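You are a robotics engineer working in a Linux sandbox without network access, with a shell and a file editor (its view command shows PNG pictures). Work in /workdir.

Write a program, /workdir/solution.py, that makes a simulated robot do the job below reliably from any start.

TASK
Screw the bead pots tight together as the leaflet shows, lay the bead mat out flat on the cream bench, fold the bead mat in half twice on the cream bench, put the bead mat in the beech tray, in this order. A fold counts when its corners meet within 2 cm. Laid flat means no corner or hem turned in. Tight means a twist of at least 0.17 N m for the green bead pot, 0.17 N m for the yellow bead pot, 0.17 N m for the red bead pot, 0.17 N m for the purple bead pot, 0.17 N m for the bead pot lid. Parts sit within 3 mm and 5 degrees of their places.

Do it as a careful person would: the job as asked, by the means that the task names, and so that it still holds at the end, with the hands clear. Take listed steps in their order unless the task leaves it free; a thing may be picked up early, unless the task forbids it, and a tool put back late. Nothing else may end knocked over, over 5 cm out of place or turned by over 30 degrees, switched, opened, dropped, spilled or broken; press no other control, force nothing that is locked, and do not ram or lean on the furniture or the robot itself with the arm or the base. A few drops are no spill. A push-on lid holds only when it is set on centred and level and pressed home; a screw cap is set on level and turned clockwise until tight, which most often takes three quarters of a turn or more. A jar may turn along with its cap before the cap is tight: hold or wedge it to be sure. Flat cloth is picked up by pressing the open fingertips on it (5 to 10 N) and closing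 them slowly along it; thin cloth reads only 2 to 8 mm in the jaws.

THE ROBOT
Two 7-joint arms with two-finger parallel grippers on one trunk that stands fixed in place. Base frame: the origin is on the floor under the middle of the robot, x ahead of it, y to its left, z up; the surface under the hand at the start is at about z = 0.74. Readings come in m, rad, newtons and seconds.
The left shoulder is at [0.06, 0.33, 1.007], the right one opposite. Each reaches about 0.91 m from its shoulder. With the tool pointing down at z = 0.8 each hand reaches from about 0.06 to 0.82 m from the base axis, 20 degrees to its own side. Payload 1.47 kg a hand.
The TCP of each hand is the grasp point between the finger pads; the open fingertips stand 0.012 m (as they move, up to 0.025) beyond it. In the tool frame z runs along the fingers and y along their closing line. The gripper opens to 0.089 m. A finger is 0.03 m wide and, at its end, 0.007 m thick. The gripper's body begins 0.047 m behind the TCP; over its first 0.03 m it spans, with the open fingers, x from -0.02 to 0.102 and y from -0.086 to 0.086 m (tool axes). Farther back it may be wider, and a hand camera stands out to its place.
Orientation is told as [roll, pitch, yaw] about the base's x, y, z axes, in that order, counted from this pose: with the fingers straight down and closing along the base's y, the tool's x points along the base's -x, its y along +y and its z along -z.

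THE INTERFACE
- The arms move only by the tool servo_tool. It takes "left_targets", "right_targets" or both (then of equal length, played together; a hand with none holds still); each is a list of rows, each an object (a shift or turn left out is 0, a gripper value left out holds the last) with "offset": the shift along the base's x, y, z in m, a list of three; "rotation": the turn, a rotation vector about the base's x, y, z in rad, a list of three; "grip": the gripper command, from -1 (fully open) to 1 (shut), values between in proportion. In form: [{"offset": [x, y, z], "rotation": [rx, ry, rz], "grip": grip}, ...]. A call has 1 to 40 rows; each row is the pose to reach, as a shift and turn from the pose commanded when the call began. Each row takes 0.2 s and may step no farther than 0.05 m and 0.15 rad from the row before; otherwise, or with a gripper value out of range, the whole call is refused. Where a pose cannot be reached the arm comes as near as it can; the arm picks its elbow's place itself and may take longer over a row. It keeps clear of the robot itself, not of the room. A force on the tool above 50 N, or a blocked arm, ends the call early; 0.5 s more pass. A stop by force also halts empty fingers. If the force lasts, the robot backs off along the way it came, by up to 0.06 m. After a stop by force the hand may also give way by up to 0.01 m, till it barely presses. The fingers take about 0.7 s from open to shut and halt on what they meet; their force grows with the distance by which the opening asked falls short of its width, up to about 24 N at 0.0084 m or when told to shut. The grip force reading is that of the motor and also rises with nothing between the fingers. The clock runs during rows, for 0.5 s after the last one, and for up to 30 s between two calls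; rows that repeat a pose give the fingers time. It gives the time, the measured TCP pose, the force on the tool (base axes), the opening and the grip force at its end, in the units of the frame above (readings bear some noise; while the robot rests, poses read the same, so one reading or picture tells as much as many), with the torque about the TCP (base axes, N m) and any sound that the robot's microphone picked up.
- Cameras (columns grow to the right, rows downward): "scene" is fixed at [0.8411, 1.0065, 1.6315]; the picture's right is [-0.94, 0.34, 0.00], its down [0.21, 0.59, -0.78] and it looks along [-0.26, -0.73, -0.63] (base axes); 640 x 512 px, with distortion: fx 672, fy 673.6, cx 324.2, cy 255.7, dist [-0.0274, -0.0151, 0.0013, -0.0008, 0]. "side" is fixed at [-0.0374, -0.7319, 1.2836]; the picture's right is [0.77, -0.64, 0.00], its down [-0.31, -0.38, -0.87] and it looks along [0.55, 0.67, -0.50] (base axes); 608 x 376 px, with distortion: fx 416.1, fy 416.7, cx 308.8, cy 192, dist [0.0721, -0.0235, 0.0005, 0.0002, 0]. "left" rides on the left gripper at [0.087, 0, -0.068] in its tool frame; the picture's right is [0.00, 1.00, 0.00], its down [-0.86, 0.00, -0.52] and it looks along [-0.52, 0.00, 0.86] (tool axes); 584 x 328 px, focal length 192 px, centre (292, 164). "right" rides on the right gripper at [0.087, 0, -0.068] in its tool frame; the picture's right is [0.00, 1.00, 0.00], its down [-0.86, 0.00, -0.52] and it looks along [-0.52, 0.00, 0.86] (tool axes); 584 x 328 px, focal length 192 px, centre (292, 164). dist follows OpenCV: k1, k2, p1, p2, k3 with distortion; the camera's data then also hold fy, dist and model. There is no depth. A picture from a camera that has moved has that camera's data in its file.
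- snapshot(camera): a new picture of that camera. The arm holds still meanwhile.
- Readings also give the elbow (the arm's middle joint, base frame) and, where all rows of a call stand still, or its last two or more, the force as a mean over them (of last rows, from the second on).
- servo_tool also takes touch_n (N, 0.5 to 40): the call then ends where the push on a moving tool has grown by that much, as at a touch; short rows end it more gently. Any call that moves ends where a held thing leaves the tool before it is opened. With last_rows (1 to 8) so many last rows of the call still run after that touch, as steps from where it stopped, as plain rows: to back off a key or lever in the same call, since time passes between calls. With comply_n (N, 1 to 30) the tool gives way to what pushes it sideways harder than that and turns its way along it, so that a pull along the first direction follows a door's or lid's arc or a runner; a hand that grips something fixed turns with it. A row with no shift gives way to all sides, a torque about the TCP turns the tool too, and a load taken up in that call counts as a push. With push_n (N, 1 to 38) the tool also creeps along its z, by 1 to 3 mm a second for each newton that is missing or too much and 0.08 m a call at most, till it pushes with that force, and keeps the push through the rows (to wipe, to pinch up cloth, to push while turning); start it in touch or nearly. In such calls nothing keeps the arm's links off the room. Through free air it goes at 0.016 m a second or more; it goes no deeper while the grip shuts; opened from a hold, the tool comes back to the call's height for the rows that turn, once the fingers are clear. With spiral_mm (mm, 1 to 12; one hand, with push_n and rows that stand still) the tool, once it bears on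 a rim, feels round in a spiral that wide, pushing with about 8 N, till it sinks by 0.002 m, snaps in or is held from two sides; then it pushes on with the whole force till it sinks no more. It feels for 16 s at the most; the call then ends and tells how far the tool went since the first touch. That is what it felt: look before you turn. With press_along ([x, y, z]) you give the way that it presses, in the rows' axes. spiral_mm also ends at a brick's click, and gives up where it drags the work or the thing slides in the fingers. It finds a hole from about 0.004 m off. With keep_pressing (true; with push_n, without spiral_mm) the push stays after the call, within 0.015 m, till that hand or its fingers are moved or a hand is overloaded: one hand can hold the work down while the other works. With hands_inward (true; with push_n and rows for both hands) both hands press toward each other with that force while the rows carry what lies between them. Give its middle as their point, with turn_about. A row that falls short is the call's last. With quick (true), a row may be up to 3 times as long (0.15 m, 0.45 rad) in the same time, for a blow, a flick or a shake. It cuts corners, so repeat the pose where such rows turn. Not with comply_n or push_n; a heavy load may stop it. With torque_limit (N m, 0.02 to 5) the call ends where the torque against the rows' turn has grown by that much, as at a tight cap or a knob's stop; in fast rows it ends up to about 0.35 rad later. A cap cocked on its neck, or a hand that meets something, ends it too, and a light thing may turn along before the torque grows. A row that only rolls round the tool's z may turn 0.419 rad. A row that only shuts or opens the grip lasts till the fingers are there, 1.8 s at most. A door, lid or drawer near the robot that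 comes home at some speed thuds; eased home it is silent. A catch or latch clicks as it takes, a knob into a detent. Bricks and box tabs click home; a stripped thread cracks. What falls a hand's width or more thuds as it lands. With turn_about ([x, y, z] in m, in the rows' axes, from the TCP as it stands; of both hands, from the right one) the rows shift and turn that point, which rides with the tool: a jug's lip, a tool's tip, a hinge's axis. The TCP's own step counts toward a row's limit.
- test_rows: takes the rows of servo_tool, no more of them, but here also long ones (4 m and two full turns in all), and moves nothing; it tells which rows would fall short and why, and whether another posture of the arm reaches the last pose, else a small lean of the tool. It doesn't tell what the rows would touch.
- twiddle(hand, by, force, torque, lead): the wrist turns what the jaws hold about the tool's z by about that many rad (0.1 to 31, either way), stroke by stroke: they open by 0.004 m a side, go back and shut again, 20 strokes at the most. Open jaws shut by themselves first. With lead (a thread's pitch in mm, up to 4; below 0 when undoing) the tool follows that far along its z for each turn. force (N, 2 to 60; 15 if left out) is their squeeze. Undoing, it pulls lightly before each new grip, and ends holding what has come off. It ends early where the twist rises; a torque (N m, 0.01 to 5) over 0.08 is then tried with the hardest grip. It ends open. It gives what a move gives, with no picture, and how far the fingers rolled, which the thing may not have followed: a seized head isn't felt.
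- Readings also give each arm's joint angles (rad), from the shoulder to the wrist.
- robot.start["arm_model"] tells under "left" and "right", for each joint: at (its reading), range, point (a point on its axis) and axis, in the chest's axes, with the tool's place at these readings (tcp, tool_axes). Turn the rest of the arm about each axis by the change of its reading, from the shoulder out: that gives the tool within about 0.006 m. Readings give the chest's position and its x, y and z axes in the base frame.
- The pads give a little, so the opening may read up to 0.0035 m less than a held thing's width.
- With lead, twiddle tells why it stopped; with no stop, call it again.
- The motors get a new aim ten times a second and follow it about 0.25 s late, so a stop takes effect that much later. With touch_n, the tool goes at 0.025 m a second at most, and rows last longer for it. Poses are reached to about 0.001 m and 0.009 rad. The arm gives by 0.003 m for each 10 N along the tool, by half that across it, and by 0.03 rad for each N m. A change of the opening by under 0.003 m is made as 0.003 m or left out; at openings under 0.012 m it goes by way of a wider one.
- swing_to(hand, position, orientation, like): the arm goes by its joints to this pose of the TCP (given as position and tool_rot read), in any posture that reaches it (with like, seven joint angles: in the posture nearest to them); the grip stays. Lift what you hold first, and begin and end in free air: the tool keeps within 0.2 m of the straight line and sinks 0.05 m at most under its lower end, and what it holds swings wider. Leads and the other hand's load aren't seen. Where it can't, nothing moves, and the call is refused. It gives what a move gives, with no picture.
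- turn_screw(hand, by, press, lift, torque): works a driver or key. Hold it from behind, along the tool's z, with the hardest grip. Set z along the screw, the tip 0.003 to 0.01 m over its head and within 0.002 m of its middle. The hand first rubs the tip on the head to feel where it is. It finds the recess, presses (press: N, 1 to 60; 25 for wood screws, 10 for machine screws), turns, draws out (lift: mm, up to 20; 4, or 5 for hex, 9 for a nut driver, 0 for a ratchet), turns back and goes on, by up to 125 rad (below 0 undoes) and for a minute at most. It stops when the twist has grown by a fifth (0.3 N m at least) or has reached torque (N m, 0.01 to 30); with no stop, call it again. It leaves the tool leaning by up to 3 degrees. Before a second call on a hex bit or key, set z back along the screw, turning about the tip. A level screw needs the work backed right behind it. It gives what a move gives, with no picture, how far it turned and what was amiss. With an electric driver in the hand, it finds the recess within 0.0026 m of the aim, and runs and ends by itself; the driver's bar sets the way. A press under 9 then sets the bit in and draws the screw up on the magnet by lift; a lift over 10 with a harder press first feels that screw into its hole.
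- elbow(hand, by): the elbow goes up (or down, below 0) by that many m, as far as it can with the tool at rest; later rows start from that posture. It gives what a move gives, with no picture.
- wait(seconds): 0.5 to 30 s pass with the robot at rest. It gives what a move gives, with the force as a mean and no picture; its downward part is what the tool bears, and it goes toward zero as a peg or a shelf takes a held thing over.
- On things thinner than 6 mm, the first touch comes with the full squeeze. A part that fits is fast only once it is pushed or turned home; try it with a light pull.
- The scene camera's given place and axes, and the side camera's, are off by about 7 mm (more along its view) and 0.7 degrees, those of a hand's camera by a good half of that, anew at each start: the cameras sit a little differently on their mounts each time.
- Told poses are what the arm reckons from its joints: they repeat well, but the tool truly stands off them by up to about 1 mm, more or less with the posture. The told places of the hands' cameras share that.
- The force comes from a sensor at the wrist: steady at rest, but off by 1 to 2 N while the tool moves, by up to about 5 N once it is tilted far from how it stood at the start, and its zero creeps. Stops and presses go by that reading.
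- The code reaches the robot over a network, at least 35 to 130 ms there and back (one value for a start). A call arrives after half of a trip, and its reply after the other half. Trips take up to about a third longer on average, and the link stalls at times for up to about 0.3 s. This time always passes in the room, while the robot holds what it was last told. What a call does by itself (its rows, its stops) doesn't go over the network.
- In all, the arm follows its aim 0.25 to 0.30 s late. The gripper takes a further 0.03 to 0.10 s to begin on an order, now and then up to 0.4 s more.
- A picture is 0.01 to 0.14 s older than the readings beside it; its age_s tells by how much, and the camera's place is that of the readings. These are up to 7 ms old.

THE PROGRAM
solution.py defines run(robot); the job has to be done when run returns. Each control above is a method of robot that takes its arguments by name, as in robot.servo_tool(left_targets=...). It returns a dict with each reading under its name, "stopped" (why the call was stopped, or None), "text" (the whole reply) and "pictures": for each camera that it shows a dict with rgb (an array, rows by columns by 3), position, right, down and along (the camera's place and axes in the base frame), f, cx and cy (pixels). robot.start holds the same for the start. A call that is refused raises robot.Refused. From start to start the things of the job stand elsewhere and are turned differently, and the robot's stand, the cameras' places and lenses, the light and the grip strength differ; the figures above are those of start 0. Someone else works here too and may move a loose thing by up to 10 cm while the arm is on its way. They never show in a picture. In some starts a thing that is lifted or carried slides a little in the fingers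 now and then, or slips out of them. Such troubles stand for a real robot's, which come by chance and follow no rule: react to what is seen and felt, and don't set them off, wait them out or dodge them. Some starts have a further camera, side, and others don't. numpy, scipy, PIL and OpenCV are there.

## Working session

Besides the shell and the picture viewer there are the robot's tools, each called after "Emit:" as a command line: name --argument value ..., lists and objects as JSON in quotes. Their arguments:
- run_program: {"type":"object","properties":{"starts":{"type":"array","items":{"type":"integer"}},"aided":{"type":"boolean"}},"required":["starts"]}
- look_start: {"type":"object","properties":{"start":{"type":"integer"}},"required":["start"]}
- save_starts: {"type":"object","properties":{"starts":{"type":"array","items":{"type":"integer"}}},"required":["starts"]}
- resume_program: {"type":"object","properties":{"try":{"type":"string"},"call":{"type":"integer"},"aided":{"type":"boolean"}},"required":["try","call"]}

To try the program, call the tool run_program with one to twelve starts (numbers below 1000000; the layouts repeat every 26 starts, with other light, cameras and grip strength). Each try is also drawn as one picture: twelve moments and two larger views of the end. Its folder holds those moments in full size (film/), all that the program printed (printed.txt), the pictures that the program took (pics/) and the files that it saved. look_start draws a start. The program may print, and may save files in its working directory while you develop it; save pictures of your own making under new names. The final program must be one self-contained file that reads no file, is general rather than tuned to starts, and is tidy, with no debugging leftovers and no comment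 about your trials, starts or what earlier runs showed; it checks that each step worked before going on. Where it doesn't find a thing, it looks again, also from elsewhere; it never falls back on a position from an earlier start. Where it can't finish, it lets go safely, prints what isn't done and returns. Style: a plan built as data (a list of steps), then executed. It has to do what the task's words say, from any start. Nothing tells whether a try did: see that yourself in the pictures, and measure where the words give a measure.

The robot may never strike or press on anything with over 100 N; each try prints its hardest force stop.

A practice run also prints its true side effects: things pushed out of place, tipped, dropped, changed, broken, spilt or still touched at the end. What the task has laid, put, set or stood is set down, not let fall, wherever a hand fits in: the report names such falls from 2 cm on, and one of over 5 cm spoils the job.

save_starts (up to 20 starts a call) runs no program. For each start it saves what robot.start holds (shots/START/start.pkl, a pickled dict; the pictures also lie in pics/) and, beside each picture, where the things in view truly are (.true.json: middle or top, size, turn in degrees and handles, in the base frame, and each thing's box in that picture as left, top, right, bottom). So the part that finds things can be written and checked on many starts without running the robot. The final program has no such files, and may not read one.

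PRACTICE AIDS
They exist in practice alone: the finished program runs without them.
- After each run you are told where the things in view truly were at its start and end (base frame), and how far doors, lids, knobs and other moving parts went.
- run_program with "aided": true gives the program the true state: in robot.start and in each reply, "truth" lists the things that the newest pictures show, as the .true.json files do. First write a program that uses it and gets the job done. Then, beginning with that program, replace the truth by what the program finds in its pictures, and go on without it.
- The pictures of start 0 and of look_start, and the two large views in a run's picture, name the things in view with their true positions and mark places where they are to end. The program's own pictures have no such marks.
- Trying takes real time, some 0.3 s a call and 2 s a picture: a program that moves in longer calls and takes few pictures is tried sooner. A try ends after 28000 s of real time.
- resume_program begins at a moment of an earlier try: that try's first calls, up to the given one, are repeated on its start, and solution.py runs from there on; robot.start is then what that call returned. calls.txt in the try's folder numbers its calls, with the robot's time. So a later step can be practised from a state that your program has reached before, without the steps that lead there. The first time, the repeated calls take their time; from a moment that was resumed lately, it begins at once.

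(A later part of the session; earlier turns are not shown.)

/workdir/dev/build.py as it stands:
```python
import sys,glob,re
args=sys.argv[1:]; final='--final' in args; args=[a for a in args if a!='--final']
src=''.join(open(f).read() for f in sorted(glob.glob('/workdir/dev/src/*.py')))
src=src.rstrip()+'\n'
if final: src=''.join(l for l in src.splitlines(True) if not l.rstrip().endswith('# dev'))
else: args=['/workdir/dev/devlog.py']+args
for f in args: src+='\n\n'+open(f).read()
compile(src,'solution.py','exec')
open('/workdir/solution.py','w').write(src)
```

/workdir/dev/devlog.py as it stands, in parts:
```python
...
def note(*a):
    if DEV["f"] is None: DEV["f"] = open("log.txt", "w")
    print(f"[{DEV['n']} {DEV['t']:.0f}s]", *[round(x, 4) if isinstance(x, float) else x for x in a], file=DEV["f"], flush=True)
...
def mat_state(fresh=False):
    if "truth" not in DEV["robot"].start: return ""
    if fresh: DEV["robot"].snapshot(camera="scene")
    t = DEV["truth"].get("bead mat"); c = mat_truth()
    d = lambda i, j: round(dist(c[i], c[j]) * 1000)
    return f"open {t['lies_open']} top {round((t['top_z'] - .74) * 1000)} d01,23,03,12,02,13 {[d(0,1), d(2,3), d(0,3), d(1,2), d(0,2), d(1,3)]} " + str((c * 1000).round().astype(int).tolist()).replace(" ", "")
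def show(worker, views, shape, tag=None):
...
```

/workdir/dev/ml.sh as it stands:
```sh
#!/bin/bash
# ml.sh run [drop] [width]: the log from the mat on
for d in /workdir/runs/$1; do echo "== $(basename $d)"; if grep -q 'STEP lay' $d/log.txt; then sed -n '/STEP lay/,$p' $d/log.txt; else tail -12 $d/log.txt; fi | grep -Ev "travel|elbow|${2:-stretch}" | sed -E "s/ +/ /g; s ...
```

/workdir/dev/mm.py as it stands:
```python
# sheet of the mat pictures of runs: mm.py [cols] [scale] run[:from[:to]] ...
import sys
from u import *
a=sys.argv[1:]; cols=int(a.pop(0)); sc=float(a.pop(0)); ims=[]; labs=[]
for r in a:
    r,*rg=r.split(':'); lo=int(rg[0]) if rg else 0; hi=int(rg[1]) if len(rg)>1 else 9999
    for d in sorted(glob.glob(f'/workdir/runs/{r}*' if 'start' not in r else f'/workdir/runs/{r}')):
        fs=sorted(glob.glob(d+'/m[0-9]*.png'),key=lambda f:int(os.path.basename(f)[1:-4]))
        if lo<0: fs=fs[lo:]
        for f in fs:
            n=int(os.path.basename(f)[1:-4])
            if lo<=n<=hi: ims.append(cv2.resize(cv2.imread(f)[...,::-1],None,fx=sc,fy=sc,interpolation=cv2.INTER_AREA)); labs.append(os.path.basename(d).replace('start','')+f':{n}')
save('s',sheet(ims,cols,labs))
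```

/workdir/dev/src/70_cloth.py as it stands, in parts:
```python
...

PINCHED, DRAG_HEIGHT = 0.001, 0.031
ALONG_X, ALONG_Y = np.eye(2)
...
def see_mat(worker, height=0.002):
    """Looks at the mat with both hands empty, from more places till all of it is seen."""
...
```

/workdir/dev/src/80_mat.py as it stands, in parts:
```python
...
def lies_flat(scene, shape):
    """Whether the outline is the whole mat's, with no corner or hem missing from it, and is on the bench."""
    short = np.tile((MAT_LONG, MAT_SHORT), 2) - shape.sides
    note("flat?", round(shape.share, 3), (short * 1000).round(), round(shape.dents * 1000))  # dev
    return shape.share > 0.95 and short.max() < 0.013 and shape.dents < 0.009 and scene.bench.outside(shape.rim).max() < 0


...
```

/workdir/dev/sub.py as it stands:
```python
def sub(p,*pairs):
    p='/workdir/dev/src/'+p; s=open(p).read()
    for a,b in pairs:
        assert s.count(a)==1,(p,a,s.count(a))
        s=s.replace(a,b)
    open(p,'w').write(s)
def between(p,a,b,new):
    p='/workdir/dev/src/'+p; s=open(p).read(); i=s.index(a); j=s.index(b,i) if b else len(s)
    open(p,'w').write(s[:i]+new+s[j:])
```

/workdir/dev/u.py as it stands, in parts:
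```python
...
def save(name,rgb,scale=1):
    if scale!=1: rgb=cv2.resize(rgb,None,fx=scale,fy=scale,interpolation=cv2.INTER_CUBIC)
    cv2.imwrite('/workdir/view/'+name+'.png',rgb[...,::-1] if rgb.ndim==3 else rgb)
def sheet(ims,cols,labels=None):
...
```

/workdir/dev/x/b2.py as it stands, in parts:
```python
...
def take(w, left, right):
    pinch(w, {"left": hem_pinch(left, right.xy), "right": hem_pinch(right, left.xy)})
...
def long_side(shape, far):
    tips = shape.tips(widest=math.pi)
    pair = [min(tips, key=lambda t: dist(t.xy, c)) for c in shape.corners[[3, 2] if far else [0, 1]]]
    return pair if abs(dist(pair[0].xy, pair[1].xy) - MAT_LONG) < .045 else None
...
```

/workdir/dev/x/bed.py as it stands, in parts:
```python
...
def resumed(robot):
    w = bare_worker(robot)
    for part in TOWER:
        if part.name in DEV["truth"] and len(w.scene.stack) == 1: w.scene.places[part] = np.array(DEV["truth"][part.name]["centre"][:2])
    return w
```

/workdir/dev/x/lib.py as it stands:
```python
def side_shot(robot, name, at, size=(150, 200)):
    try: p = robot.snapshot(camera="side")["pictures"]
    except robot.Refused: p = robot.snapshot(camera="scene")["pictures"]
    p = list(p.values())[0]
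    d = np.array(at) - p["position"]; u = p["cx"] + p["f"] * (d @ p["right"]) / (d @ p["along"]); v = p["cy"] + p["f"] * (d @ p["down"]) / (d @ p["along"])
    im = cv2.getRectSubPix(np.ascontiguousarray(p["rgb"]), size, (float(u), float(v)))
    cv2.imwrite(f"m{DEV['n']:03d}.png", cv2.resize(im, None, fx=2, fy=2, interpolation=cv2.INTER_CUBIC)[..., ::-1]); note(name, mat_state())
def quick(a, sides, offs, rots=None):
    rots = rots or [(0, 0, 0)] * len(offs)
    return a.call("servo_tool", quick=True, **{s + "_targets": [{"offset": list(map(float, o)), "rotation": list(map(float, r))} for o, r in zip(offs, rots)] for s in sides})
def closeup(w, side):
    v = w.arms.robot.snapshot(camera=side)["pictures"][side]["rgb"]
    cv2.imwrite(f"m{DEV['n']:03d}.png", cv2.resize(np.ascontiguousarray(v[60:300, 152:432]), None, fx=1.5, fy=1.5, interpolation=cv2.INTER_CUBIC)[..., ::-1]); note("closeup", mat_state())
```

Emit:
run_program --starts '[1,3,6,13]' --aided true

```text
start 1: the program ran to its end; ended at 969 s after 451 calls; force stops 0; side effects: bm lid on the floor; picture: runs/042_start1/film.png
truly, at the start (base frame, m): blue bead pot middle [0.68, 0.045, 0.756], turned 33.0 degrees; green bead pot middle [0.55, -0.114, 0.756], turned 75.0 degrees; yellow bead pot middle [0.698, -0.042, 0.756], turned 26.0 degrees; red bead pot middle [0.708, -0.189, 0.756], turned -26.0 degrees; purple bead pot middle [0.742, -0.351, 0.756], turned -1.0 degrees; bead pot lid middle [0.685, 0.227, 0.747], turned 114.0 degrees; bead mat middle [0.5, 0.12, 0.758], its own corners [[0.559, 0.247, 0.741], [0.541, 0.131, 0.741], [0.497, 0.084, 0.777], [0.529, 0.149, 0.784]], 28% lying open; cream bench top [0.687, -0.14, 0.74], turned -90.0 degrees; beech tray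 top [0.556, -0.384, 0.745], turned -85.0 degrees; beech tray middle [0.556, -0.384, 0.752], turned -85.0 degrees
truly, at the end (base frame, m): blue bead pot middle [0.78, -0.158, 0.756], turned 124.0 degrees; green bead pot middle [0.6, -0.717, 0.756], turned 81.0 degrees; yellow bead pot middle [0.543, -0.716, 0.756], turned 26.0 degrees; red bead pot middle [0.632, -0.665, 0.756], turned -28.0 degrees; purple bead pot middle [0.474, -0.716, 0.756], turned 45.0 degrees; bead pot lid middle [0.726, 0.499, 0.006], turned -14.0 degrees; bead mat middle [0.59, -0.105, 0.746], its own corners [[0.37, -0.132, 0.741], [0.676, -0.103, 0.741], [0.792, -0.136, 0.746], [0.534, 0.035, 0.742]], 43% lying open; cream bench top [0.687, -0.14, 0.74], turned -90.0 degrees; beech tray top [0.556, -0.384, 0.745], turned -85.0 degrees; beech tray middle [0.556, -0.384, 0.752], turned -85.0 degrees; bead pot leaflet middle [0.901, -0.145, 0.873], turned -91.0 degrees

start 3: the program ran to its end; ended at 502 s after 231 calls; force stops 2, the hardest at 50 N; side effects: bm lid on the floor; bm mat is still touched; picture: runs/042_start3/film.png
truly, at the start (base frame, m): blue bead pot middle [0.586, -0.075, 0.756], turned -98.0 degrees; green bead pot middle [0.694, -0.182, 0.756], turned -168.0 degrees; yellow bead pot middle [0.716, -0.08, 0.756], turned 20.0 degrees; red bead pot middle [0.596, -0.255, 0.756], turned -42.0 degrees; purple bead pot middle [0.69, -0.378, 0.756], turned -164.0 degrees; bead pot lid middle [0.71, 0.155, 0.747], turned -143.0 degrees; bead mat middle [0.479, 0.052, 0.755], its own corners [[0.543, 0.172, 0.741], [0.522, 0.071, 0.741], [0.475, 0.009, 0.767], [0.555, 0.026, 0.741]], 28% lying open; cream bench top [0.687, -0.19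, 0.74], turned -90.0 degrees; beech tray top [0.642, -0.579, 0.745], turned -73.0 degrees
truly, at the end (base frame, m): blue bead pot middle [0.735, 0.384, 0.756], turned -116.0 degrees; green bead pot middle [0.438, -0.764, 0.756], turned -171.0 degrees; yellow bead pot middle [0.521, -0.708, 0.756], turned -24.0 degrees; red bead pot middle [0.564, -0.764, 0.756], turned -81.0 degrees; purple bead pot middle [0.502, -0.768, 0.756], turned -164.0 degrees; bead pot lid middle [0.68, 0.684, 0.007], turned -111.0 degrees; bead mat middle [0.657, 0.388, 0.748], its own corners [[0.613, 0.417, 0.745], [0.592, 0.249, 0.745], [0.577, 0.247, 0.743], [0.629, 0.459, 0.735]], 31% lying open; cream bench top [0.687, -0.19, 0.74], turned -90.0 degrees; beech tray top [0.647, -0.581, 0.745], turned -72.0 degrees; bead pot leaflet middle [0.881, -0.19, 0.873], turned -90.0 degrees
Refused: row 1 steps farther than a row can; nothing moved

start 6: the program ran to its end; ended at 299 s after 139 calls; force stops 1, the hardest at 50 N; side effects: bm mat on the floor; picture: runs/042_start6/film.png
truly, at the start (base frame, m): blue bead pot middle [0.617, 0.024, 0.756], turned -98.0 degrees; green bead pot middle [0.53, -0.075, 0.756], turned -45.0 degrees; yellow bead pot middle [0.623, 0.273, 0.756], turned -58.0 degrees; red bead pot middle [0.6, 0.109, 0.756], turned -76.0 degrees; purple bead pot middle [0.619, -0.123, 0.756], turned -105.0 degrees; bead pot lid middle [0.51, 0.072, 0.747], turned -37.0 degrees; bead mat middle [0.411, 0.301, 0.756], its own corners [[0.393, 0.424, 0.759], [0.455, 0.324, 0.745], [0.415, 0.253, 0.768], [0.493, 0.348, 0.741]], 28% lying open; cream bench top [0.587, -0.04, 0.74], turned -90.0 degrees; beech tray top [0.518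, -0.37, 0.745], turned -101.0 degrees; bead pot leaflet middle [0.781, -0.04, 0.873], turned -90.0 degrees; beech tray middle [0.518, -0.37, 0.752], turned -101.0 degrees
truly, at the end (base frame, m): blue bead pot middle [0.571, 0.536, 0.756], turned -50.0 degrees; green bead pot middle [0.66, -0.616, 0.756], turned -80.0 degrees; yellow bead pot middle [0.708, 0.474, 0.756], turned -63.0 degrees; red bead pot middle [0.638, 0.536, 0.756], turned -81.0 degrees; purple bead pot middle [0.594, -0.617, 0.756], turned -171.0 degrees; bead pot lid middle [0.69, 0.535, 0.747], turned -16.0 degrees; bead mat middle [0.287, 0.055, 0.024], its own corners [[0.374, -0.089, 0.008], [0.316, 0.064, 0.002], [0.234, 0.075, 0.003], [0.195, 0.003, 0.059]], 39% lying open; cream bench top [0.587, -0.04, 0.74], turned -90.0 degrees; beech tray top [0.518, -0.37, 0.745], turned -101.0 degrees; beech tray middle [0.518, -0.37, 0.752], turned -101.0 degrees; bead pot leaflet middle [0.781, -0.04, 0.873], turned -90.0 degrees
<run_path>.Trouble: the bead mat is nowhere to be seen

start 13: the program ran to its end; ended at 873 s after 403 calls; force stops 1, the hardest at 50 N; side effects: none; picture: runs/042_start13/film.png
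truly, at the start (base frame, m): blue bead pot middle [0.735, -0.088, 0.756], turned 75.0 degrees; green bead pot middle [0.569, -0.136, 0.756], turned -124.0 degrees; yellow bead pot middle [0.681, 0.145, 0.756], turned -92.0 degrees; red bead pot middle [0.738, -0.28, 0.756], turned 175.0 degrees; purple bead pot middle [0.599, -0.248, 0.756], turned 120.0 degrees; bead pot lid middle [0.646, 0.037, 0.747], turned 33.0 degrees; bead mat middle [0.51, 0.161, 0.758], its own corners [[0.494, 0.287, 0.765], [0.547, 0.178, 0.745], [0.504, 0.123, 0.776], [0.55, 0.215, 0.762]], 25% lying open; cream bench top [0.687, -0.14, 0.74], turned -90.0 degrees; beech tray top [0.617, -0.514, 0.745], turned -94.0 degrees
truly, at the end (base frame, m): blue bead pot middle [0.724, -0.015, 0.755], turned -56.0 degrees; green bead pot middle [0.597, -0.729, 0.756], turned -101.0 degrees; yellow bead pot middle [0.714, 0.428, 0.756], turned -57.0 degrees; red bead pot middle [0.469, -0.728, 0.756], turned 115.0 degrees; purple bead pot middle [0.534, -0.726, 0.756], turned 120.0 degrees; bead pot lid middle [0.725, 0.038, 0.747], turned 17.0 degrees; bead mat middle [0.63, 0.009, 0.746], its own corners [[0.671, 0.213, 0.763], [0.504, -0.056, 0.763], [0.675, -0.208, 0.749], [0.557, 0.067, 0.762]], 58% lying open; cream bench top [0.687, -0.14, 0.74], turned -90.0 degrees; beech tray top [0.617, -0.514, 0.745], turned -94.0 degrees; bead pot leaflet middle [0.881, -0.14, 0.873], turned -90.0 degrees
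```

```bash
cd /workdir/dev; ./ml.sh '042_*' 'pinched|hem None|hung|laid' 105 | sed -E 's/\[\[.*//' | head -130; rm -f /workdir/view/s.png; python3 mm.py 9 0.5 042
```

```text
== 042_start1
56 STEP lay
56 V 2 FOLD2 (0.04,8)
62 mat area 0.267 True open 0.28 top 53 [117,73,111,74,178,48] 
62 flat? 0.267 [148. 146. 144. 158.] 35
62 ACT unfurl
75 mat area 0.311 True open 0.3 top 47 [146,185,170,185,328,47] 
87 span 0.3092 [0.6,0.8,0.6,1.1,2.2] 6 open 0.17 top 266 [209,331,181,244,372,101] 
97 mat area 0.394 True open 0.4 top 29 [204,313,141,227,375,91] 
97 flat? 0.394 [ 53. 237. -9. 97.] 30
97 ACT unfurl
103 ! servo_tool None [left hand out of reach,approached as far as the arm can: row 17 (row 17: the arm i
109 mat area 0.315 True open 0.34 top 34 [235,184,76,97,242,164] 
122 span 0.289 [0.9,0.6,1.0,1.8,3.1] 7 open 0.24 top 259 [345,205,130,160,303,216] 
132 mat area 0.455 True open 0.43 top 32 [331,214,129,170,296,205] 
132 flat? 0.455 [ 24. 121. 50. 99.] 44
132 ACT unfurl
139 ! servo_tool None [left hand out of reach,approached as far as the arm can: row 18 (row 18: the arm i
141 ~ heard: thud
143 ~ heard: thud
145 mat area 0.368 True open 0.38 top 27 [208,176,123,107,263,91] 
155 span 0.2982 [-0.2,0.5,1.0,2.0] 4 open 0.17 top 255 [228,331,179,240,293,124] 
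166 mat area 0.496 True open 0.51 top 33 [250,325,200,224,291,133] 
166 flat? 0.496 [214. 18. -0. 53.] 43
166 ACT unfurl
172 ! servo_tool None [left hand out of reach,approached as far as the arm can: row 17 (row 17: the arm i
178 mat area 0.407 True open 0.42 top 40 [243,207,142,147,314,102] 
190 span 0.3339 [0.0,0.4,1.0,1.4,3.2] 6 open 0.17 top 265 [335,266,236,217,349,118] 
203 mat area 0.415 True open 0.43 top 32 [342,267,237,211,359,124] 
203 setback left peak on top
208 mat area 0.409 False open 0.43 top 32 [342,267,237,211,359,124] 
213 mat area 0.409 True open 0.43 top 32 [342,267,237,211,359,124] 
213 flat? 0.409 [-21. 38. 220. 22.] 43
213 ACT unfurl
221 ! servo_tool None [left hand out of reach,approached as far as the arm can: row 18 (row 18: the arm i
227 mat area 0.278 True open 0.28 top 47 [214,192,172,147,359,47] 
239 span 0.3602 [0.6,0.6,0.9,1.7,3.7] 6 open 0.13 top 258 [291,314,208,220,409,113] 
245 ! servo_tool stopped in row 3 (left hand): the arm was blocked (hand on something outside); the comma
253 mat area 0.445 False open 0.45 top 38 [230,297,122,193,356,126] 
258 mat area 0.441 False open 0.45 top 38 [230,297,122,193,356,126] 
263 mat area 0.407 True open 0.45 top 38 [230,297,122,193,356,126] 
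263 setback no corner of the lies free
268 mat area 0.416 False open 0.45 top 38 [230,297,122,193,356,126] 
273 mat area 0.416 False open 0.45 top 38 [230,297,122,193,356,126] 
278 mat area 0.407 True open 0.45 top 38 [230,297,122,193,356,126] 
278 flat? 0.407 [ -4. 189. -8. 239.] 110
278 ACT unfurl
291 mat area 0.324 True open 0.33 top 38 [301,242,200,134,433,122] 
298 span 0.3567 [-0.1] 1 open 0.17 top 261 [337,300,228,195,431,132] 
312 mat area 0.409 False open 0.41 top 34 [318,278,192,172,422,134] 
317 mat area 0.407 False open 0.41 top 34 [318,278,192,172,422,134] 
322 mat area 0.385 True open 0.41 top 34 [318,278,192,172,422,134] 
322 setback no corner of the lies free
327 mat area 0.386 False open 0.41 top 34 [318,278,192,172,422,134] 
332 mat area 0.391 False open 0.41 top 34 [318,278,192,172,422,134] 
337 mat area 0.384 True open 0.41 top 34 [318,278,192,172,422,134] 
337 flat? 0.384 [-45. 224. -61. 218.] 114
337 ACT unfurl
349 mat area 0.271 True open 0.28 top 33 [272,221,187,141,402,85] 
358 span 0.356 [0.8,0.4,2.0] 3 open 0.18 top 272 [318,226,221,162,420,98] 
371 mat area 0.396 False open 0.41 top 28 [325,239,225,166,420,105] 
376 mat area 0.393 False open 0.41 top 28 [325,239,225,166,420,105] 
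381 mat area 0.374 True open 0.41 top 28 [325,239,225,166,420,105] 
381 setback no corner of the lies free
386 mat area 0.383 False open 0.41 top 28 [325,239,225,166,420,105] 
391 mat area 0.381 False open 0.41 top 28 [325,239,225,166,420,105] 
396 mat area 0.374 True open 0.41 top 28 [325,239,225,166,420,105] 
396 flat? 0.374 [-48. 244. 36. 87.] 34
396 ACT unfurl
408 mat area 0.291 True open 0.31 top 40 [326,214,190,84,402,138] 
419 span 0.3581 [0.2,0.8,0.8,1.6,3.6] 5 open 0.18 top 263 [347,334,202,161,437,198] 
433 mat area 0.423 False open 0.43 top 27 [307,310,234,121,422,198] 
438 mat area 0.42 False open 0.43 top 27 [307,310,234,121,422,198] 
443 mat area 0.406 False open 0.43 top 27 [307,310,234,121,422,198] 
446 mat area 0.406 False open 0.43 top 27 [307,310,234,121,422,198] 
449 mat area 0.399 False open 0.43 top 27 [307,310,234,121,422,198] 
449 setback no corner of the lies free
451 END B[780,-158,16]/0 top[0,0]/0 cpu 39.6343
== 042_start13
56 STEP lay
56 V 1 FOLD2 (0.06,16)
61 mat area 0.236 True open 0.25 top 46 [123,104,91,76,165,41] 
61 flat? 0.236 [140. 169. 141. 188.] 49
61 ACT unfurl
73 mat area 0.332 True open 0.31 top 44 [193,144,161,106,295,44] 
84 span 0.2364 [0.4,0.7,1.8,3.8] 4 open 0.17 top 268 [190,273,180,214,317,63] 
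95 mat area 0.302 True open 0.29 top 37 [192,249,158,202,315,53] 
95 flat? 0.302 [125. 207. 34. 90.] 21
95 ACT unfurl
107 mat area 0.482 True open 0.44 top 43 [184,226,154,199,379,35] 
118 span 0.3548 [0.1,0.4,0.6,1.5,2.5] 5 open 0.13 top 269 [283,346,221,245,412,113] 
126 mat area 0.485 False open 0.5 top 38 [276,321,214,233,408,99] 
136 mat area 0.444 False open 0.5 top 34 [284,317,225,229,412,98] 
151 span 0.2923 [0.9,0.5,0.2,1.0,2.3] 9 open 0.23 top 280 [184,321,171,238,405,102] 
159 mat area 0.379 True open 0.4 top 27 [154,332,127,229,371,113] 
159 flat? 0.379 [-12. 172. 73. 92.] 35
159 ACT unfurl
166 ! servo_tool None [left hand out of reach,approached as far as the arm can: row 17 (row 17: the arm i
172 mat area 0.383 True open 0.37 top 34 [221,166,120,48,261,119] 
184 span 0.291 [0.3,0.4,1.0,1.8,2.8] 6 open 0.18 top 257 [327,218,232,132,292,150] 
195 mat area 0.53 True open 0.53 top 30 [318,178,239,77,299,133] 
195 flat? 0.53 [215. 12. 0. 85.] 36
195 ACT unfurl
207 mat area 0.479 True open 0.45 top 30 [285,106,179,19,275,111] 
219 span 0.3375 [-0.1,0.9,2.0,1.2,2.6] 6 open 0.13 top 259 [324,235,235,143,302,148] 
227 mat area 0.46 False open 0.48 top 33 [320,211,232,107,300,147] 
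231 ! servo_tool stopped in row 2 (right hand): the held thing left the tool; the commanded pose is now t
241 span 0.2282 [0.6,0.7,0.7,1.2] 4 open 0.22 top 283 [324,180,184,185,280,312] 
249 mat area 0.591 True open 0.6 top 43 [350,188,119,179,264,327] 
249 flat? 0.591 [ 10. 83. 68. 122.] 25
249 ACT unfurl
256 ! servo_tool None [left hand out of reach,approached as far as the arm can: row 18 (row 18: the arm i
262 mat area 0.267 True open 0.26 top 46 [189,244,96,142,325,105] 
275 span 0.3502 [0.3,0.8,0.7,1.4,3.6] 7 open 0.16 top 262 [280,318,161,199,380,151] 
283 mat area 0.422 False open 0.45 top 29 [246,312,117,173,361,159] 
283 setback no corner of the lies free
292 mat area 0.476 True open 0.49 top 29 [312,311,182,173,416,157] 
292 flat? 0.476 [ 29. 237. -68. 85.] 68
292 ACT unfurl
304 mat area 0.46 True open 0.43 top 34 [316,272,167,156,402,155] 
313 span 0.3543 [0.5,0.2,0.8] 3 open 0.19 top 263 [332,295,195,206,418,146] 
321 mat area 0.441 False open 0.48 top 35 [316,293,183,195,419,140] 
321 setback no corner of the lies free
329 mat area 0.506 True open 0.52 top 22 [333,293,198,198,431,141] 
329 flat? 0.506 [ 16. 72. -74. 228.] 40
329 ACT unfurl
341 mat area 0.306 True open 0.47 top 30 [314,293,181,198,414,140] 
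353 span 0.3568 [0.1,0.2,0.3,0.4,1.1] 6 open 0.47 top 30 [314,293,181,198,414,140] 
361 mat area 0.495 False open 0.47 top 30 [314,293,181,198,414,140] 
361 setback no corner of the lies free
```

View /workdir/view/s.png

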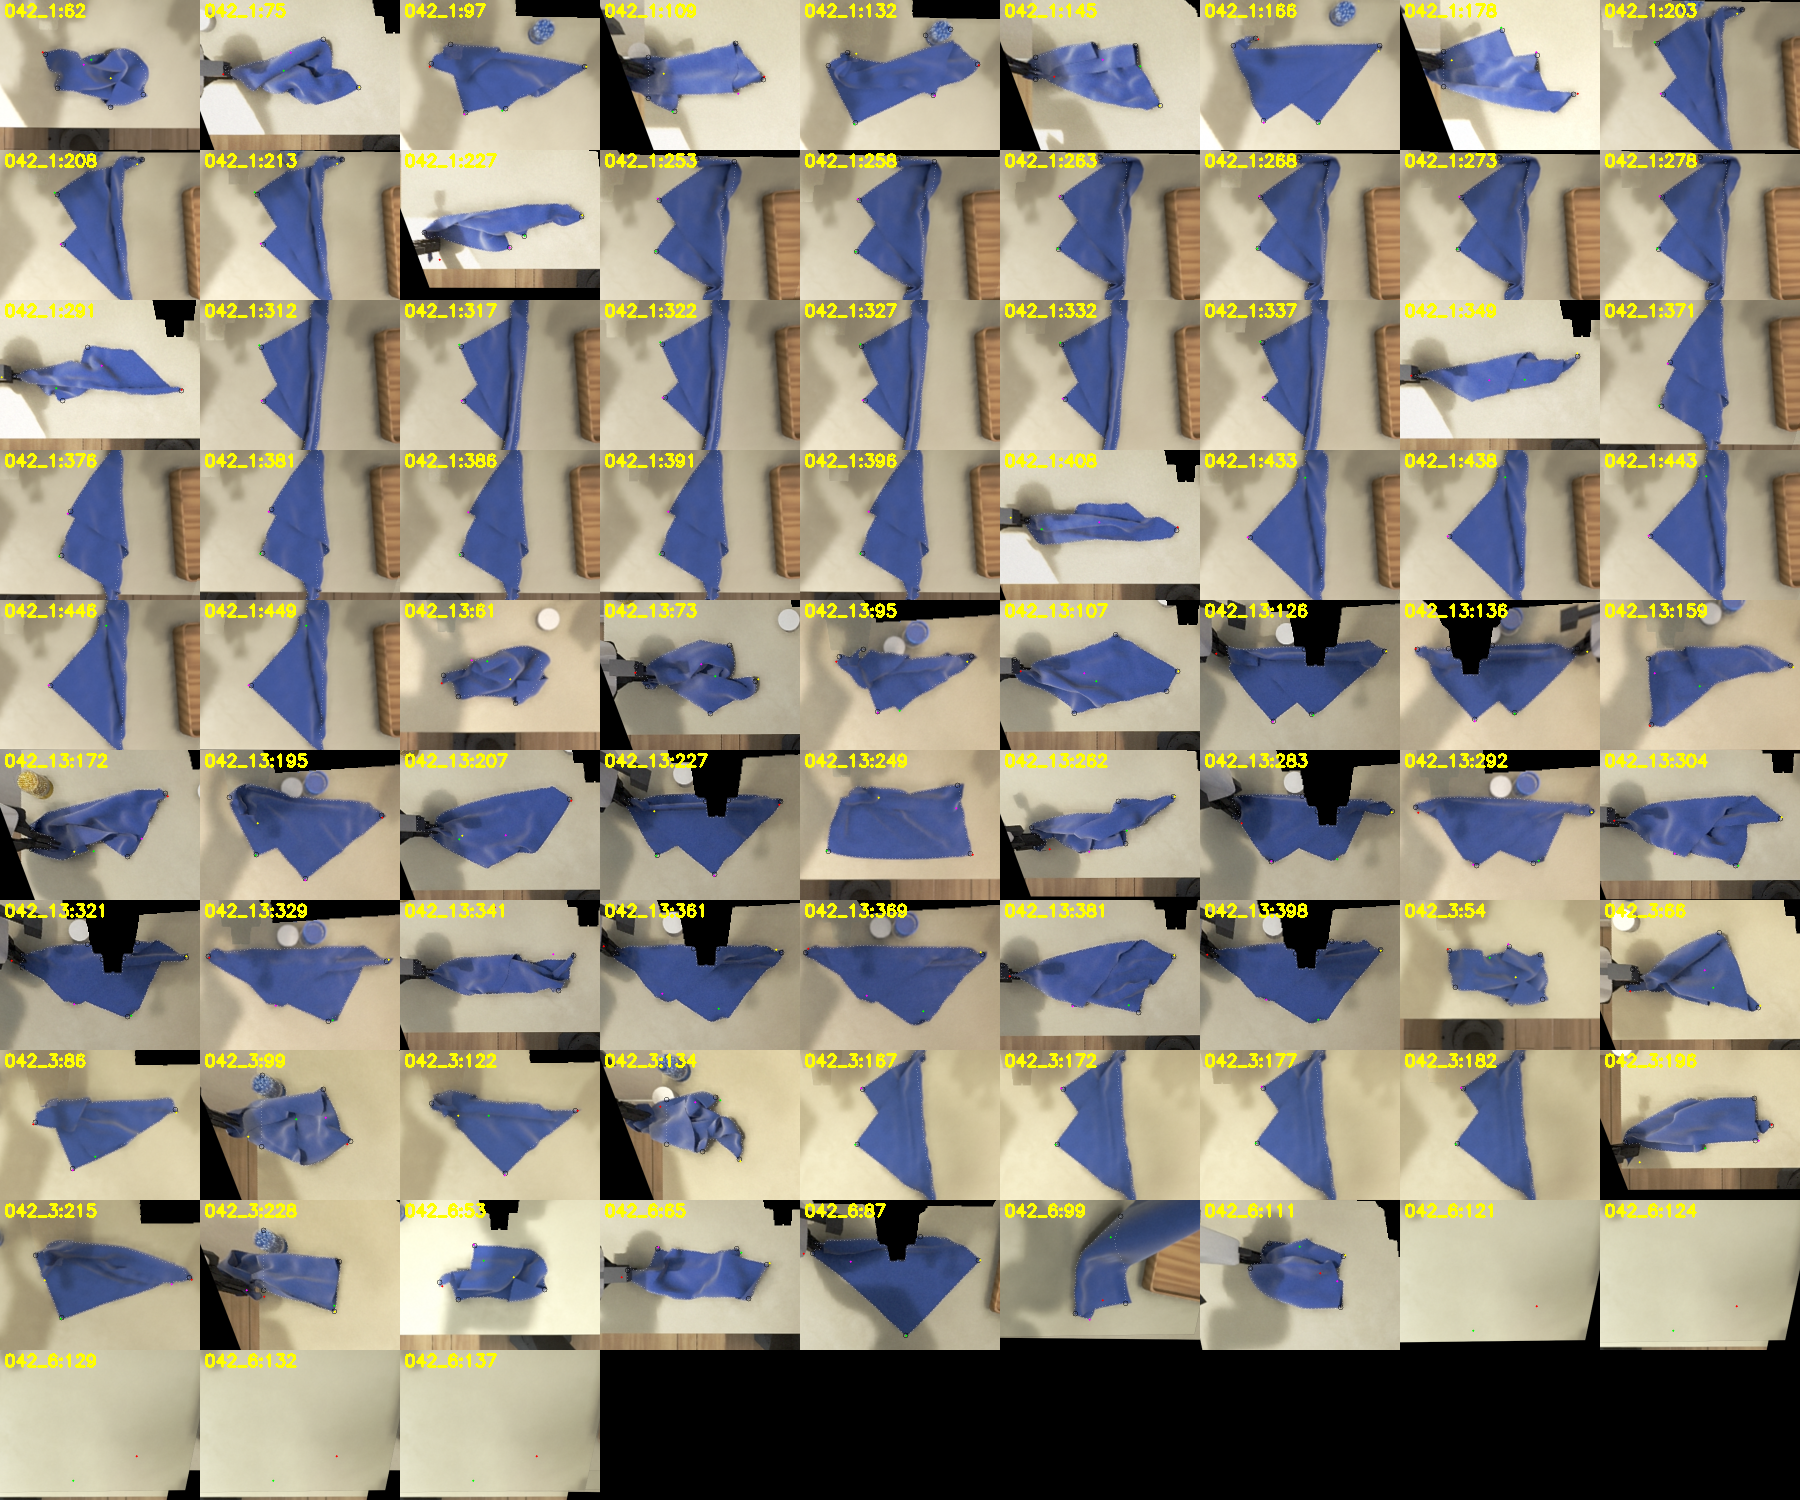

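```bash
cd /workdir/dev; ./ml.sh '042_start6' 'flat|hem None' 150 | sed -n '9,30p' | sed -E 's/\[\[.*//'; for d in /workdir/runs/041_*; do echo $(basename $d) $(grep -E "kite|span|\] hem " $d/log.txt | head -5 | sed -E 's/^\[[0-9]+ [0-9]+s\] //; s/\[.*//' | tr '\n' ';'); done; rm -f /workdir/view/s.png; python3 mm.py 12 0.4 041_start4:50:150 041_start5:50:150 041_start6:50:150 041_start8:50:150 041_start10:50:150 041_start11:50:150 041_start13:50:150
```

```text
65 mat area 0.349 True open 0.33 top 44 [293,272,114,78,357,200] 
69 pinched {right: (0.002,0.0328)}
79 span 0.3498 [0.3,0.5,1.0,1.5,2.0] 8 open 0.15 top 266 [330,323,136,236,432,199] 
81 laid open 0.56 top 37 [323,316,121,250,435,222] 
87 mat area 0.572 False open 0.59 top 37 [315,310,115,253,423,222] 
91 pinched {right: (0.0013,0.0339)}
92 setback the slipped from the fingers
99 mat area 0.226 True open 0.3 top 223 [263,347,57,225,293,296] 
99 ACT unfurl
104 pinched {left: (0.002,0.035)}
105 ! servo_tool None [left hand out of reach,approached as far as the arm can: row 19 (row 19: the arm is stretched; short by 0.007 m and 0.122 rad)]
106 hung open 0.16 top 421 [73,74,107,118,55,171] 
108 laid open 0.31 top 44 [80,66,46,111,74,122] 
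111 mat area 0.336 True open 0.31 top 44 [80,66,46,111,74,122] 
115 pinched {right: (0.0013,0.0326)}
116 setback the slipped from the fingers
117 ! servo_tool stopped in row 6 (right hand): the held thing left the tool; the commanded pose is now the measured one []
121 mat area 0.027 False open 0.39 top -665 [164,99,208,83,216,147] 
124 mat area 0.025 False open 0.39 top -665 [164,99,208,83,216,147] 
129 mat area 0.02 False open 0.39 top -665 [164,99,208,83,216,147] 
132 mat area 0.014 False open 0.39 top -665 [164,99,208,83,216,147] 
137 mat area 0.014 False open 0.39 top -665 [164,99,208,83,216,147] 
041_start1 kite 0.2752 1.6588;span 0.3192 ;span 0.2908 ;hem 0.8056;span 0.2531 ;
041_start10 kite 0.2215 2.0281;hem 3.626;kite 0.239 1.931;span 0.2264 ;hem 3.0426;
041_start11 kite 0.3448 1.1692;span 0.359 ;span 0.2497 ;hem 2.3446;kite 0.3196 1.64;
041_start13 kite 0.267 0.833;span 0.2595 ;hem 2.0858;kite 0.3741 1.5708;span 0.3574 ;
041_start2 kite 0.2628 1.2627;span 0.246 ;hem 1.7095;kite 0.2326 1.8532;hem 3.6378;
041_start3 kite 0.2786 1.4631;span 0.2817 ;hem 1.0329;span 0.2902 ;kite 0.362 1.0708;
041_start4 kite 0.3385 1.4044;span 0.3515 ;span 0.286 ;hem 1.5221;span 0.2943 ;
041_start5 kite 0.3123 1.7714;span 0.3058 ;hem 0.7934;span 0.2684 ;hem 1.4433;
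041_start6 kite 0.3773 1.5708;span 0.3607 ;hem 1.9517;hem 6.3173;kite 0.2178 1.358;
041_start8 kite 0.3088 2.1588;span 0.3018 ;hem 1.2985;span 0.2671 ;hem 0.1791;
```

View /workdir/view/s.png

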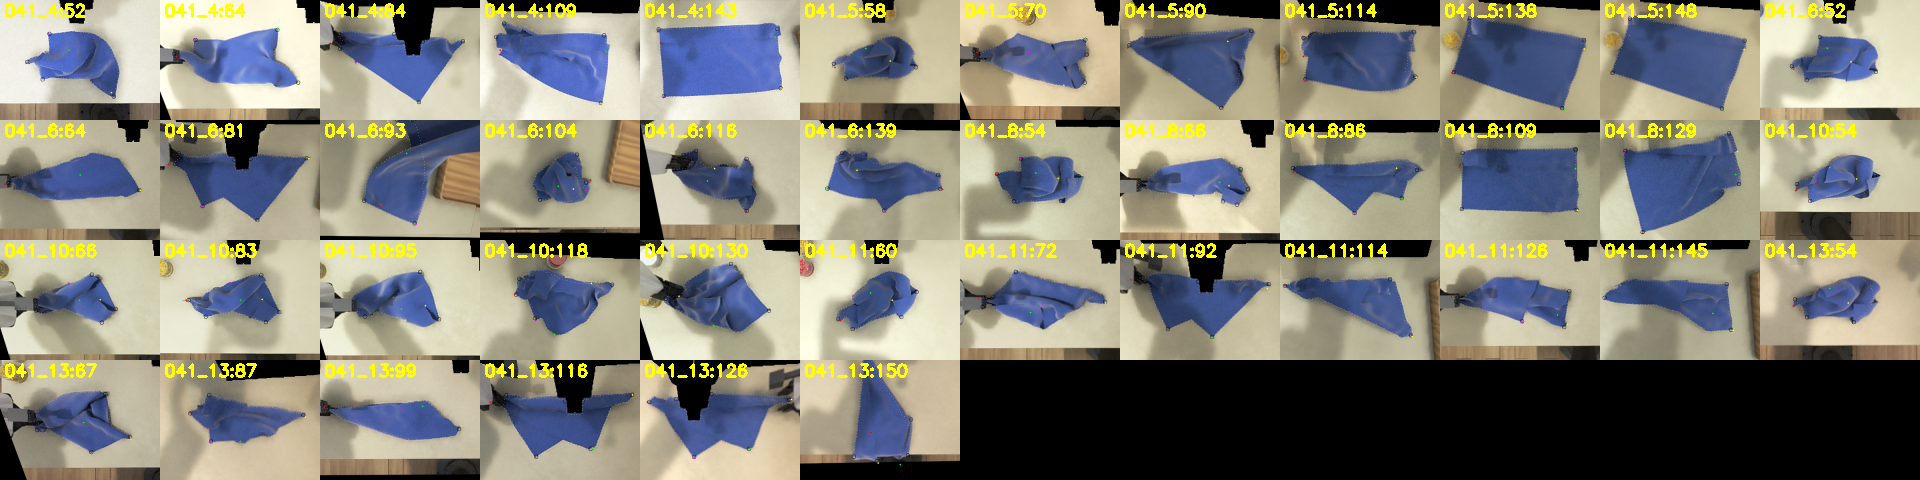

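```bash
cd /workdir/dev; cat /workdir/runs/04[12]_*/log.txt | grep pinched | grep -oE "\(0\.[0-9]+|\(-0\.[0-9]+" | tr -d '(' | sort -n | uniq -c | awk '{printf "%s:%s ", $2,$1}'; echo
cat > x/e4.py <<'E'
def MAIN(robot):
    w = resumed(robot)
    for act in (near_lay, near_lay, flip, near_lay):
        shape = see_mat(w); lies_flat(w.scene, shape)
        note("ACT", act.__name__); take(w, *long_side(shape, False)); act(w)
    lies_flat(w.scene, see_mat(w))
E
python3 - <<'E'
import sys; sys.path.insert(0,'/workdir/dev')
from sub import *
sub('70_cloth.py',('PINCHED, DRAG_HEIGHT = 0.001,','PINCHED, DRAG_HEIGHT = 0.0006,'))
E
python3 build.py x/lib.py x/bed.py x/b2.py x/e4.py
```

```text
0.0:8 0.0007:1 0.0012:2 0.0013:4 0.0015:3 0.0016:5 0.0017:2 0.0019:8 0.002:20 0.0022:12 0.0023:27 0.0024:11 0.0025:6 0.0027:10 0.0028:7 0.0029:5 0.003:6 0.0031:2 0.0032:17 0.0033:5 0.0036:13 0.0037:7 0.0039:1 0.004:5 0.0041:1 0.0043:1 0.0044:1 0.0047:2 0.0048:4 0.0051:1 0.0054:1 0.0056:4 0.0057:1 0.006:2 0.0063:1 0.0064:1 0.0068:1 0.008:1 0.0082:2 0.0085:2 0.0108:1 0.012:1 0.0381:1 
```

Emit:
resume_program --try "041_start8" --call 109 --aided true

```text
start 8: the program ran to its end; ended at 353 s after 91 calls; force stops 3, the hardest at 50 N; side effects: bm mat is still touched; picture: runs/043_start8/film.png
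truly, at the start (base frame, m): blue bead pot middle [0.589, -0.109, 0.756], turned -90.0 degrees; green bead pot middle [0.447, 0.023, 0.756], turned 141.0 degrees; yellow bead pot middle [0.595, 0.112, 0.756], turned 94.0 degrees; red bead pot middle [0.685, 0.299, 0.756], turned -110.0 degrees; purple bead pot middle [0.6, -0.199, 0.756], turned 6.0 degrees; bead pot lid middle [0.547, -0.022, 0.747], turned 167.0 degrees; bead mat middle [0.498, 0.227, 0.758], its own corners [[0.525, 0.357, 0.741], [0.528, 0.238, 0.754], [0.513, 0.171, 0.786], [0.573, 0.285, 0.741]], 29% lying open; cream bench top [0.587, -0.04, 0.74], turned -90.0 degrees; beech tray top [0.439, -0.409, 0.745], turned -82.0 degrees; beech tray middle [0.439, -0.409, 0.752], turned -82.0 degrees; bead pot leaflet middle [0.781, -0.04, 0.873], turned -90.0 degrees
truly, at the end (base frame, m): blue bead pot middle [0.598, -0.615, 0.756], turned -88.0 degrees; green bead pot middle [0.694, 0.536, 0.756], turned 127.0 degrees; yellow bead pot middle [0.634, 0.533, 0.756], turned 63.0 degrees; red bead pot middle [0.57, 0.537, 0.756], turned -100.0 degrees; purple bead pot middle [0.534, -0.616, 0.756], turned 4.0 degrees; bead pot lid middle [0.655, -0.616, 0.747], turned 130.0 degrees; bead mat middle [0.582, -0.074, 0.802], its own corners [[0.49, -0.001, 0.747], [0.534, -0.149, 0.926], [0.524, -0.199, 0.758], [0.61, 0.087, 0.743]], 30% lying open; cream bench top [0.587, -0.04, 0.74], turned -90.0 degrees; beech tray top [0.439, -0.409, 0.745], turned -82.0 degrees; bead pot leaflet middle [0.781, -0.04, 0.873], turned -90.0 degrees; beech tray middle [0.439, -0.409, 0.752], turned -82.0 degrees
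<run_path>.Setback: the bead mat slipped from the fingers
```

```bash
cd /workdir/dev; grep -Ev "travel|elbow" /workdir/runs/043*/log.txt | sed -E "s/ +/ /g; s/np.float64//g; s/d01,23,03,12,02,13 //; s/, /,/g; s/'//g; s/^\[([0-9]+) [0-9]+s\]/\1/" | cut -c1-170;  rm -f /workdir/view/s.png; python3 mm.py 5 0.9 043
```

```text
8 mat area 0.723 True open 0.71 top 24 [347,349,131,125,379,363] [[566,169,11],[560,-178,5],[435,-186,2],[436,163,1]]
8 flat? 0.723 [10. 66. 19. 90.] 17
8 ACT near_lay
14 pinched {left: (0.0023,0.0345),right: (0.0023,0.033)}
22 span 0.2706 [0.0,0.1,0.2,0.0,1.7] 6 open 0.27 top 277 [347,295,185,181,364,373] [[633,173,74],[645,-174,78],[577,-144,243],[585,151,251]]
24 laid open 0.94 top 23 [356,305,231,248,408,406] [[533,183,1],[548,-173,1],[301,-153,1],[304,152,1]]
32 mat area 1.002 True open 0.98 top 11 [354,352,239,248,433,424] [[533,182,4],[552,-171,1],[304,-186,1],[295,166,1]]
32 flat? 1.002 [ 6. 5. 2. 13.] 8
32 ACT near_lay
37 pinched {left: (0.0016,0.0367),right: (0.0023,0.0349)}
46 span 0.2787 [-0.3,-0.5,0.0,0.6,5.0] 7 open 0.24 top 278 [329,315,188,191,363,382] [[694,149,81],[653,-177,74],[579,-152,248],[597,162,242]]
48 laid open 0.89 top 31 [357,321,209,251,410,407] [[528,186,1],[553,-170,1],[302,-156,1],[320,164,1]]
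56 mat area 0.981 True open 0.95 top 15 [354,342,241,252,439,414] [[528,185,2],[555,-168,1],[304,-192,1],[290,150,1]]
56 flat? 0.981 [14. 3. 1. 17.] 14
56 ACT flip
61 pinched {left: (0.0023,0.037),right: (0.0023,0.035)}
67 span 0.2625 [0.2,0.2,0.6,5.1] 4 open 0.26 top 275 [350,281,180,189,367,360] [[262,195,96],[265,-153,59],[223,-139,243],[216,141,261]]
75 mat area 0.717 True open 0.71 top 21 [355,341,95,162,392,345] [[360,202,5],[319,-151,2],[480,-171,3],[449,169,4]]
75 flat? 0.717 [-0. 48. 18. 88.] 17
75 ACT near_lay
80 pinched {left: (0.0012,0.0358),right: (0.0023,0.0345)}
88 span 0.2807 [-0.0,0.2,-0.1,1.1,3.4] 6 open 0.2 top 275 [304,343,173,189,380,360] [[576,156,232],[581,-148,244],[627,-180,63],[599,162,61]]
89 ! servo_tool stopped in row 5 (left hand): the held thing left the tool; the commanded pose is now the measured one []
89 ^^^^^^^^^^^^^^^^^^^^^^^^^^^^^^^^^^^^^^^^^^^^^^^^^^^^^^^^^^^^^^^^
 for side,pose in poses.items()},step,settle)
 ^^^^^^^^^^^^^^^^^^^^^^^^^^^^^^^^^^^^^^^^^^^^^^^
 File "solution.py",line 1557,in move_mat
 raise Setback("the bead mat slipped from the fingers")
<run_path>.Setback: the bead mat slipped from the fingers

91 END B[598,-615,16]/0 top[0,0]/0 cpu 4.196
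```

View /workdir/view/s.png

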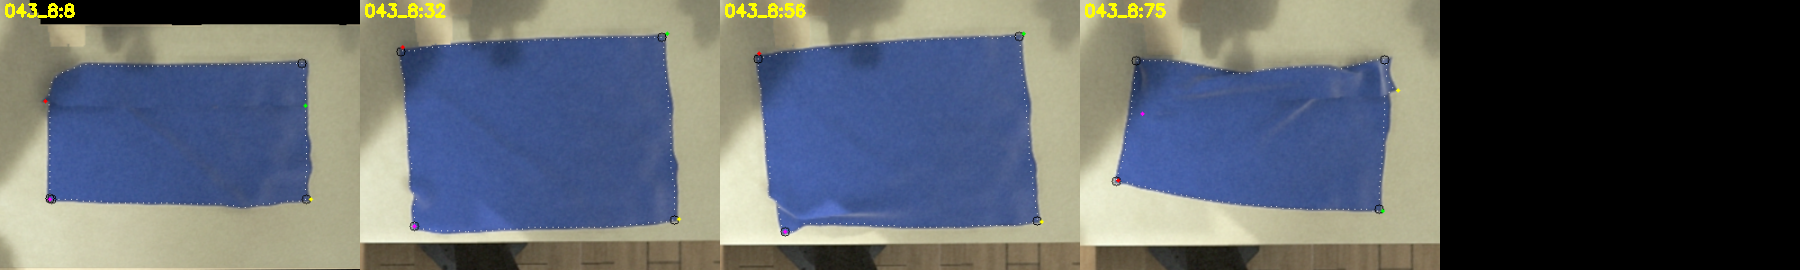

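```bash
cd /workdir/dev; grep -H notch /workdir/runs/04[12]_*/log.txt | sed -E 's/.*runs.//; s/.log.txt//'; ls /workdir/runs/04[12]_*/n*.npz 2>/dev/null | wc -l; rm -f /workdir/view/s.png; python3 - <<'E'
from u import *
ims=[];labs=[]
for r,n in (('041_start13',116),('042_start13',126),('041_start11',92),('041_start6',81),('042_start13',227),('041_start8',86),('042_start1',166),('042_start13',292)):
    im=cv2.imread(f'/workdir/runs/{r}/m{n:03d}.png')[60:,40:-40,::-1].astype(float)
    g=im[...,2]; m=(im[...,2]-im[...,0])>40
    hp=cv2.GaussianBlur(g,(0,0),.8)-cv2.GaussianBlur(np.where(m,g,g[m].mean()),(0,0),6)
    v=np.where(m,np.clip(128+hp*14,0,255),230).astype(np.uint8)
    ims.append(cv2.resize(np.dstack([v]*3),None,fx=1.25,fy=1.25)); labs.append(f'{r}:{n}')
save('s',sheet(ims,4,labs))
E
```

```text
0
```

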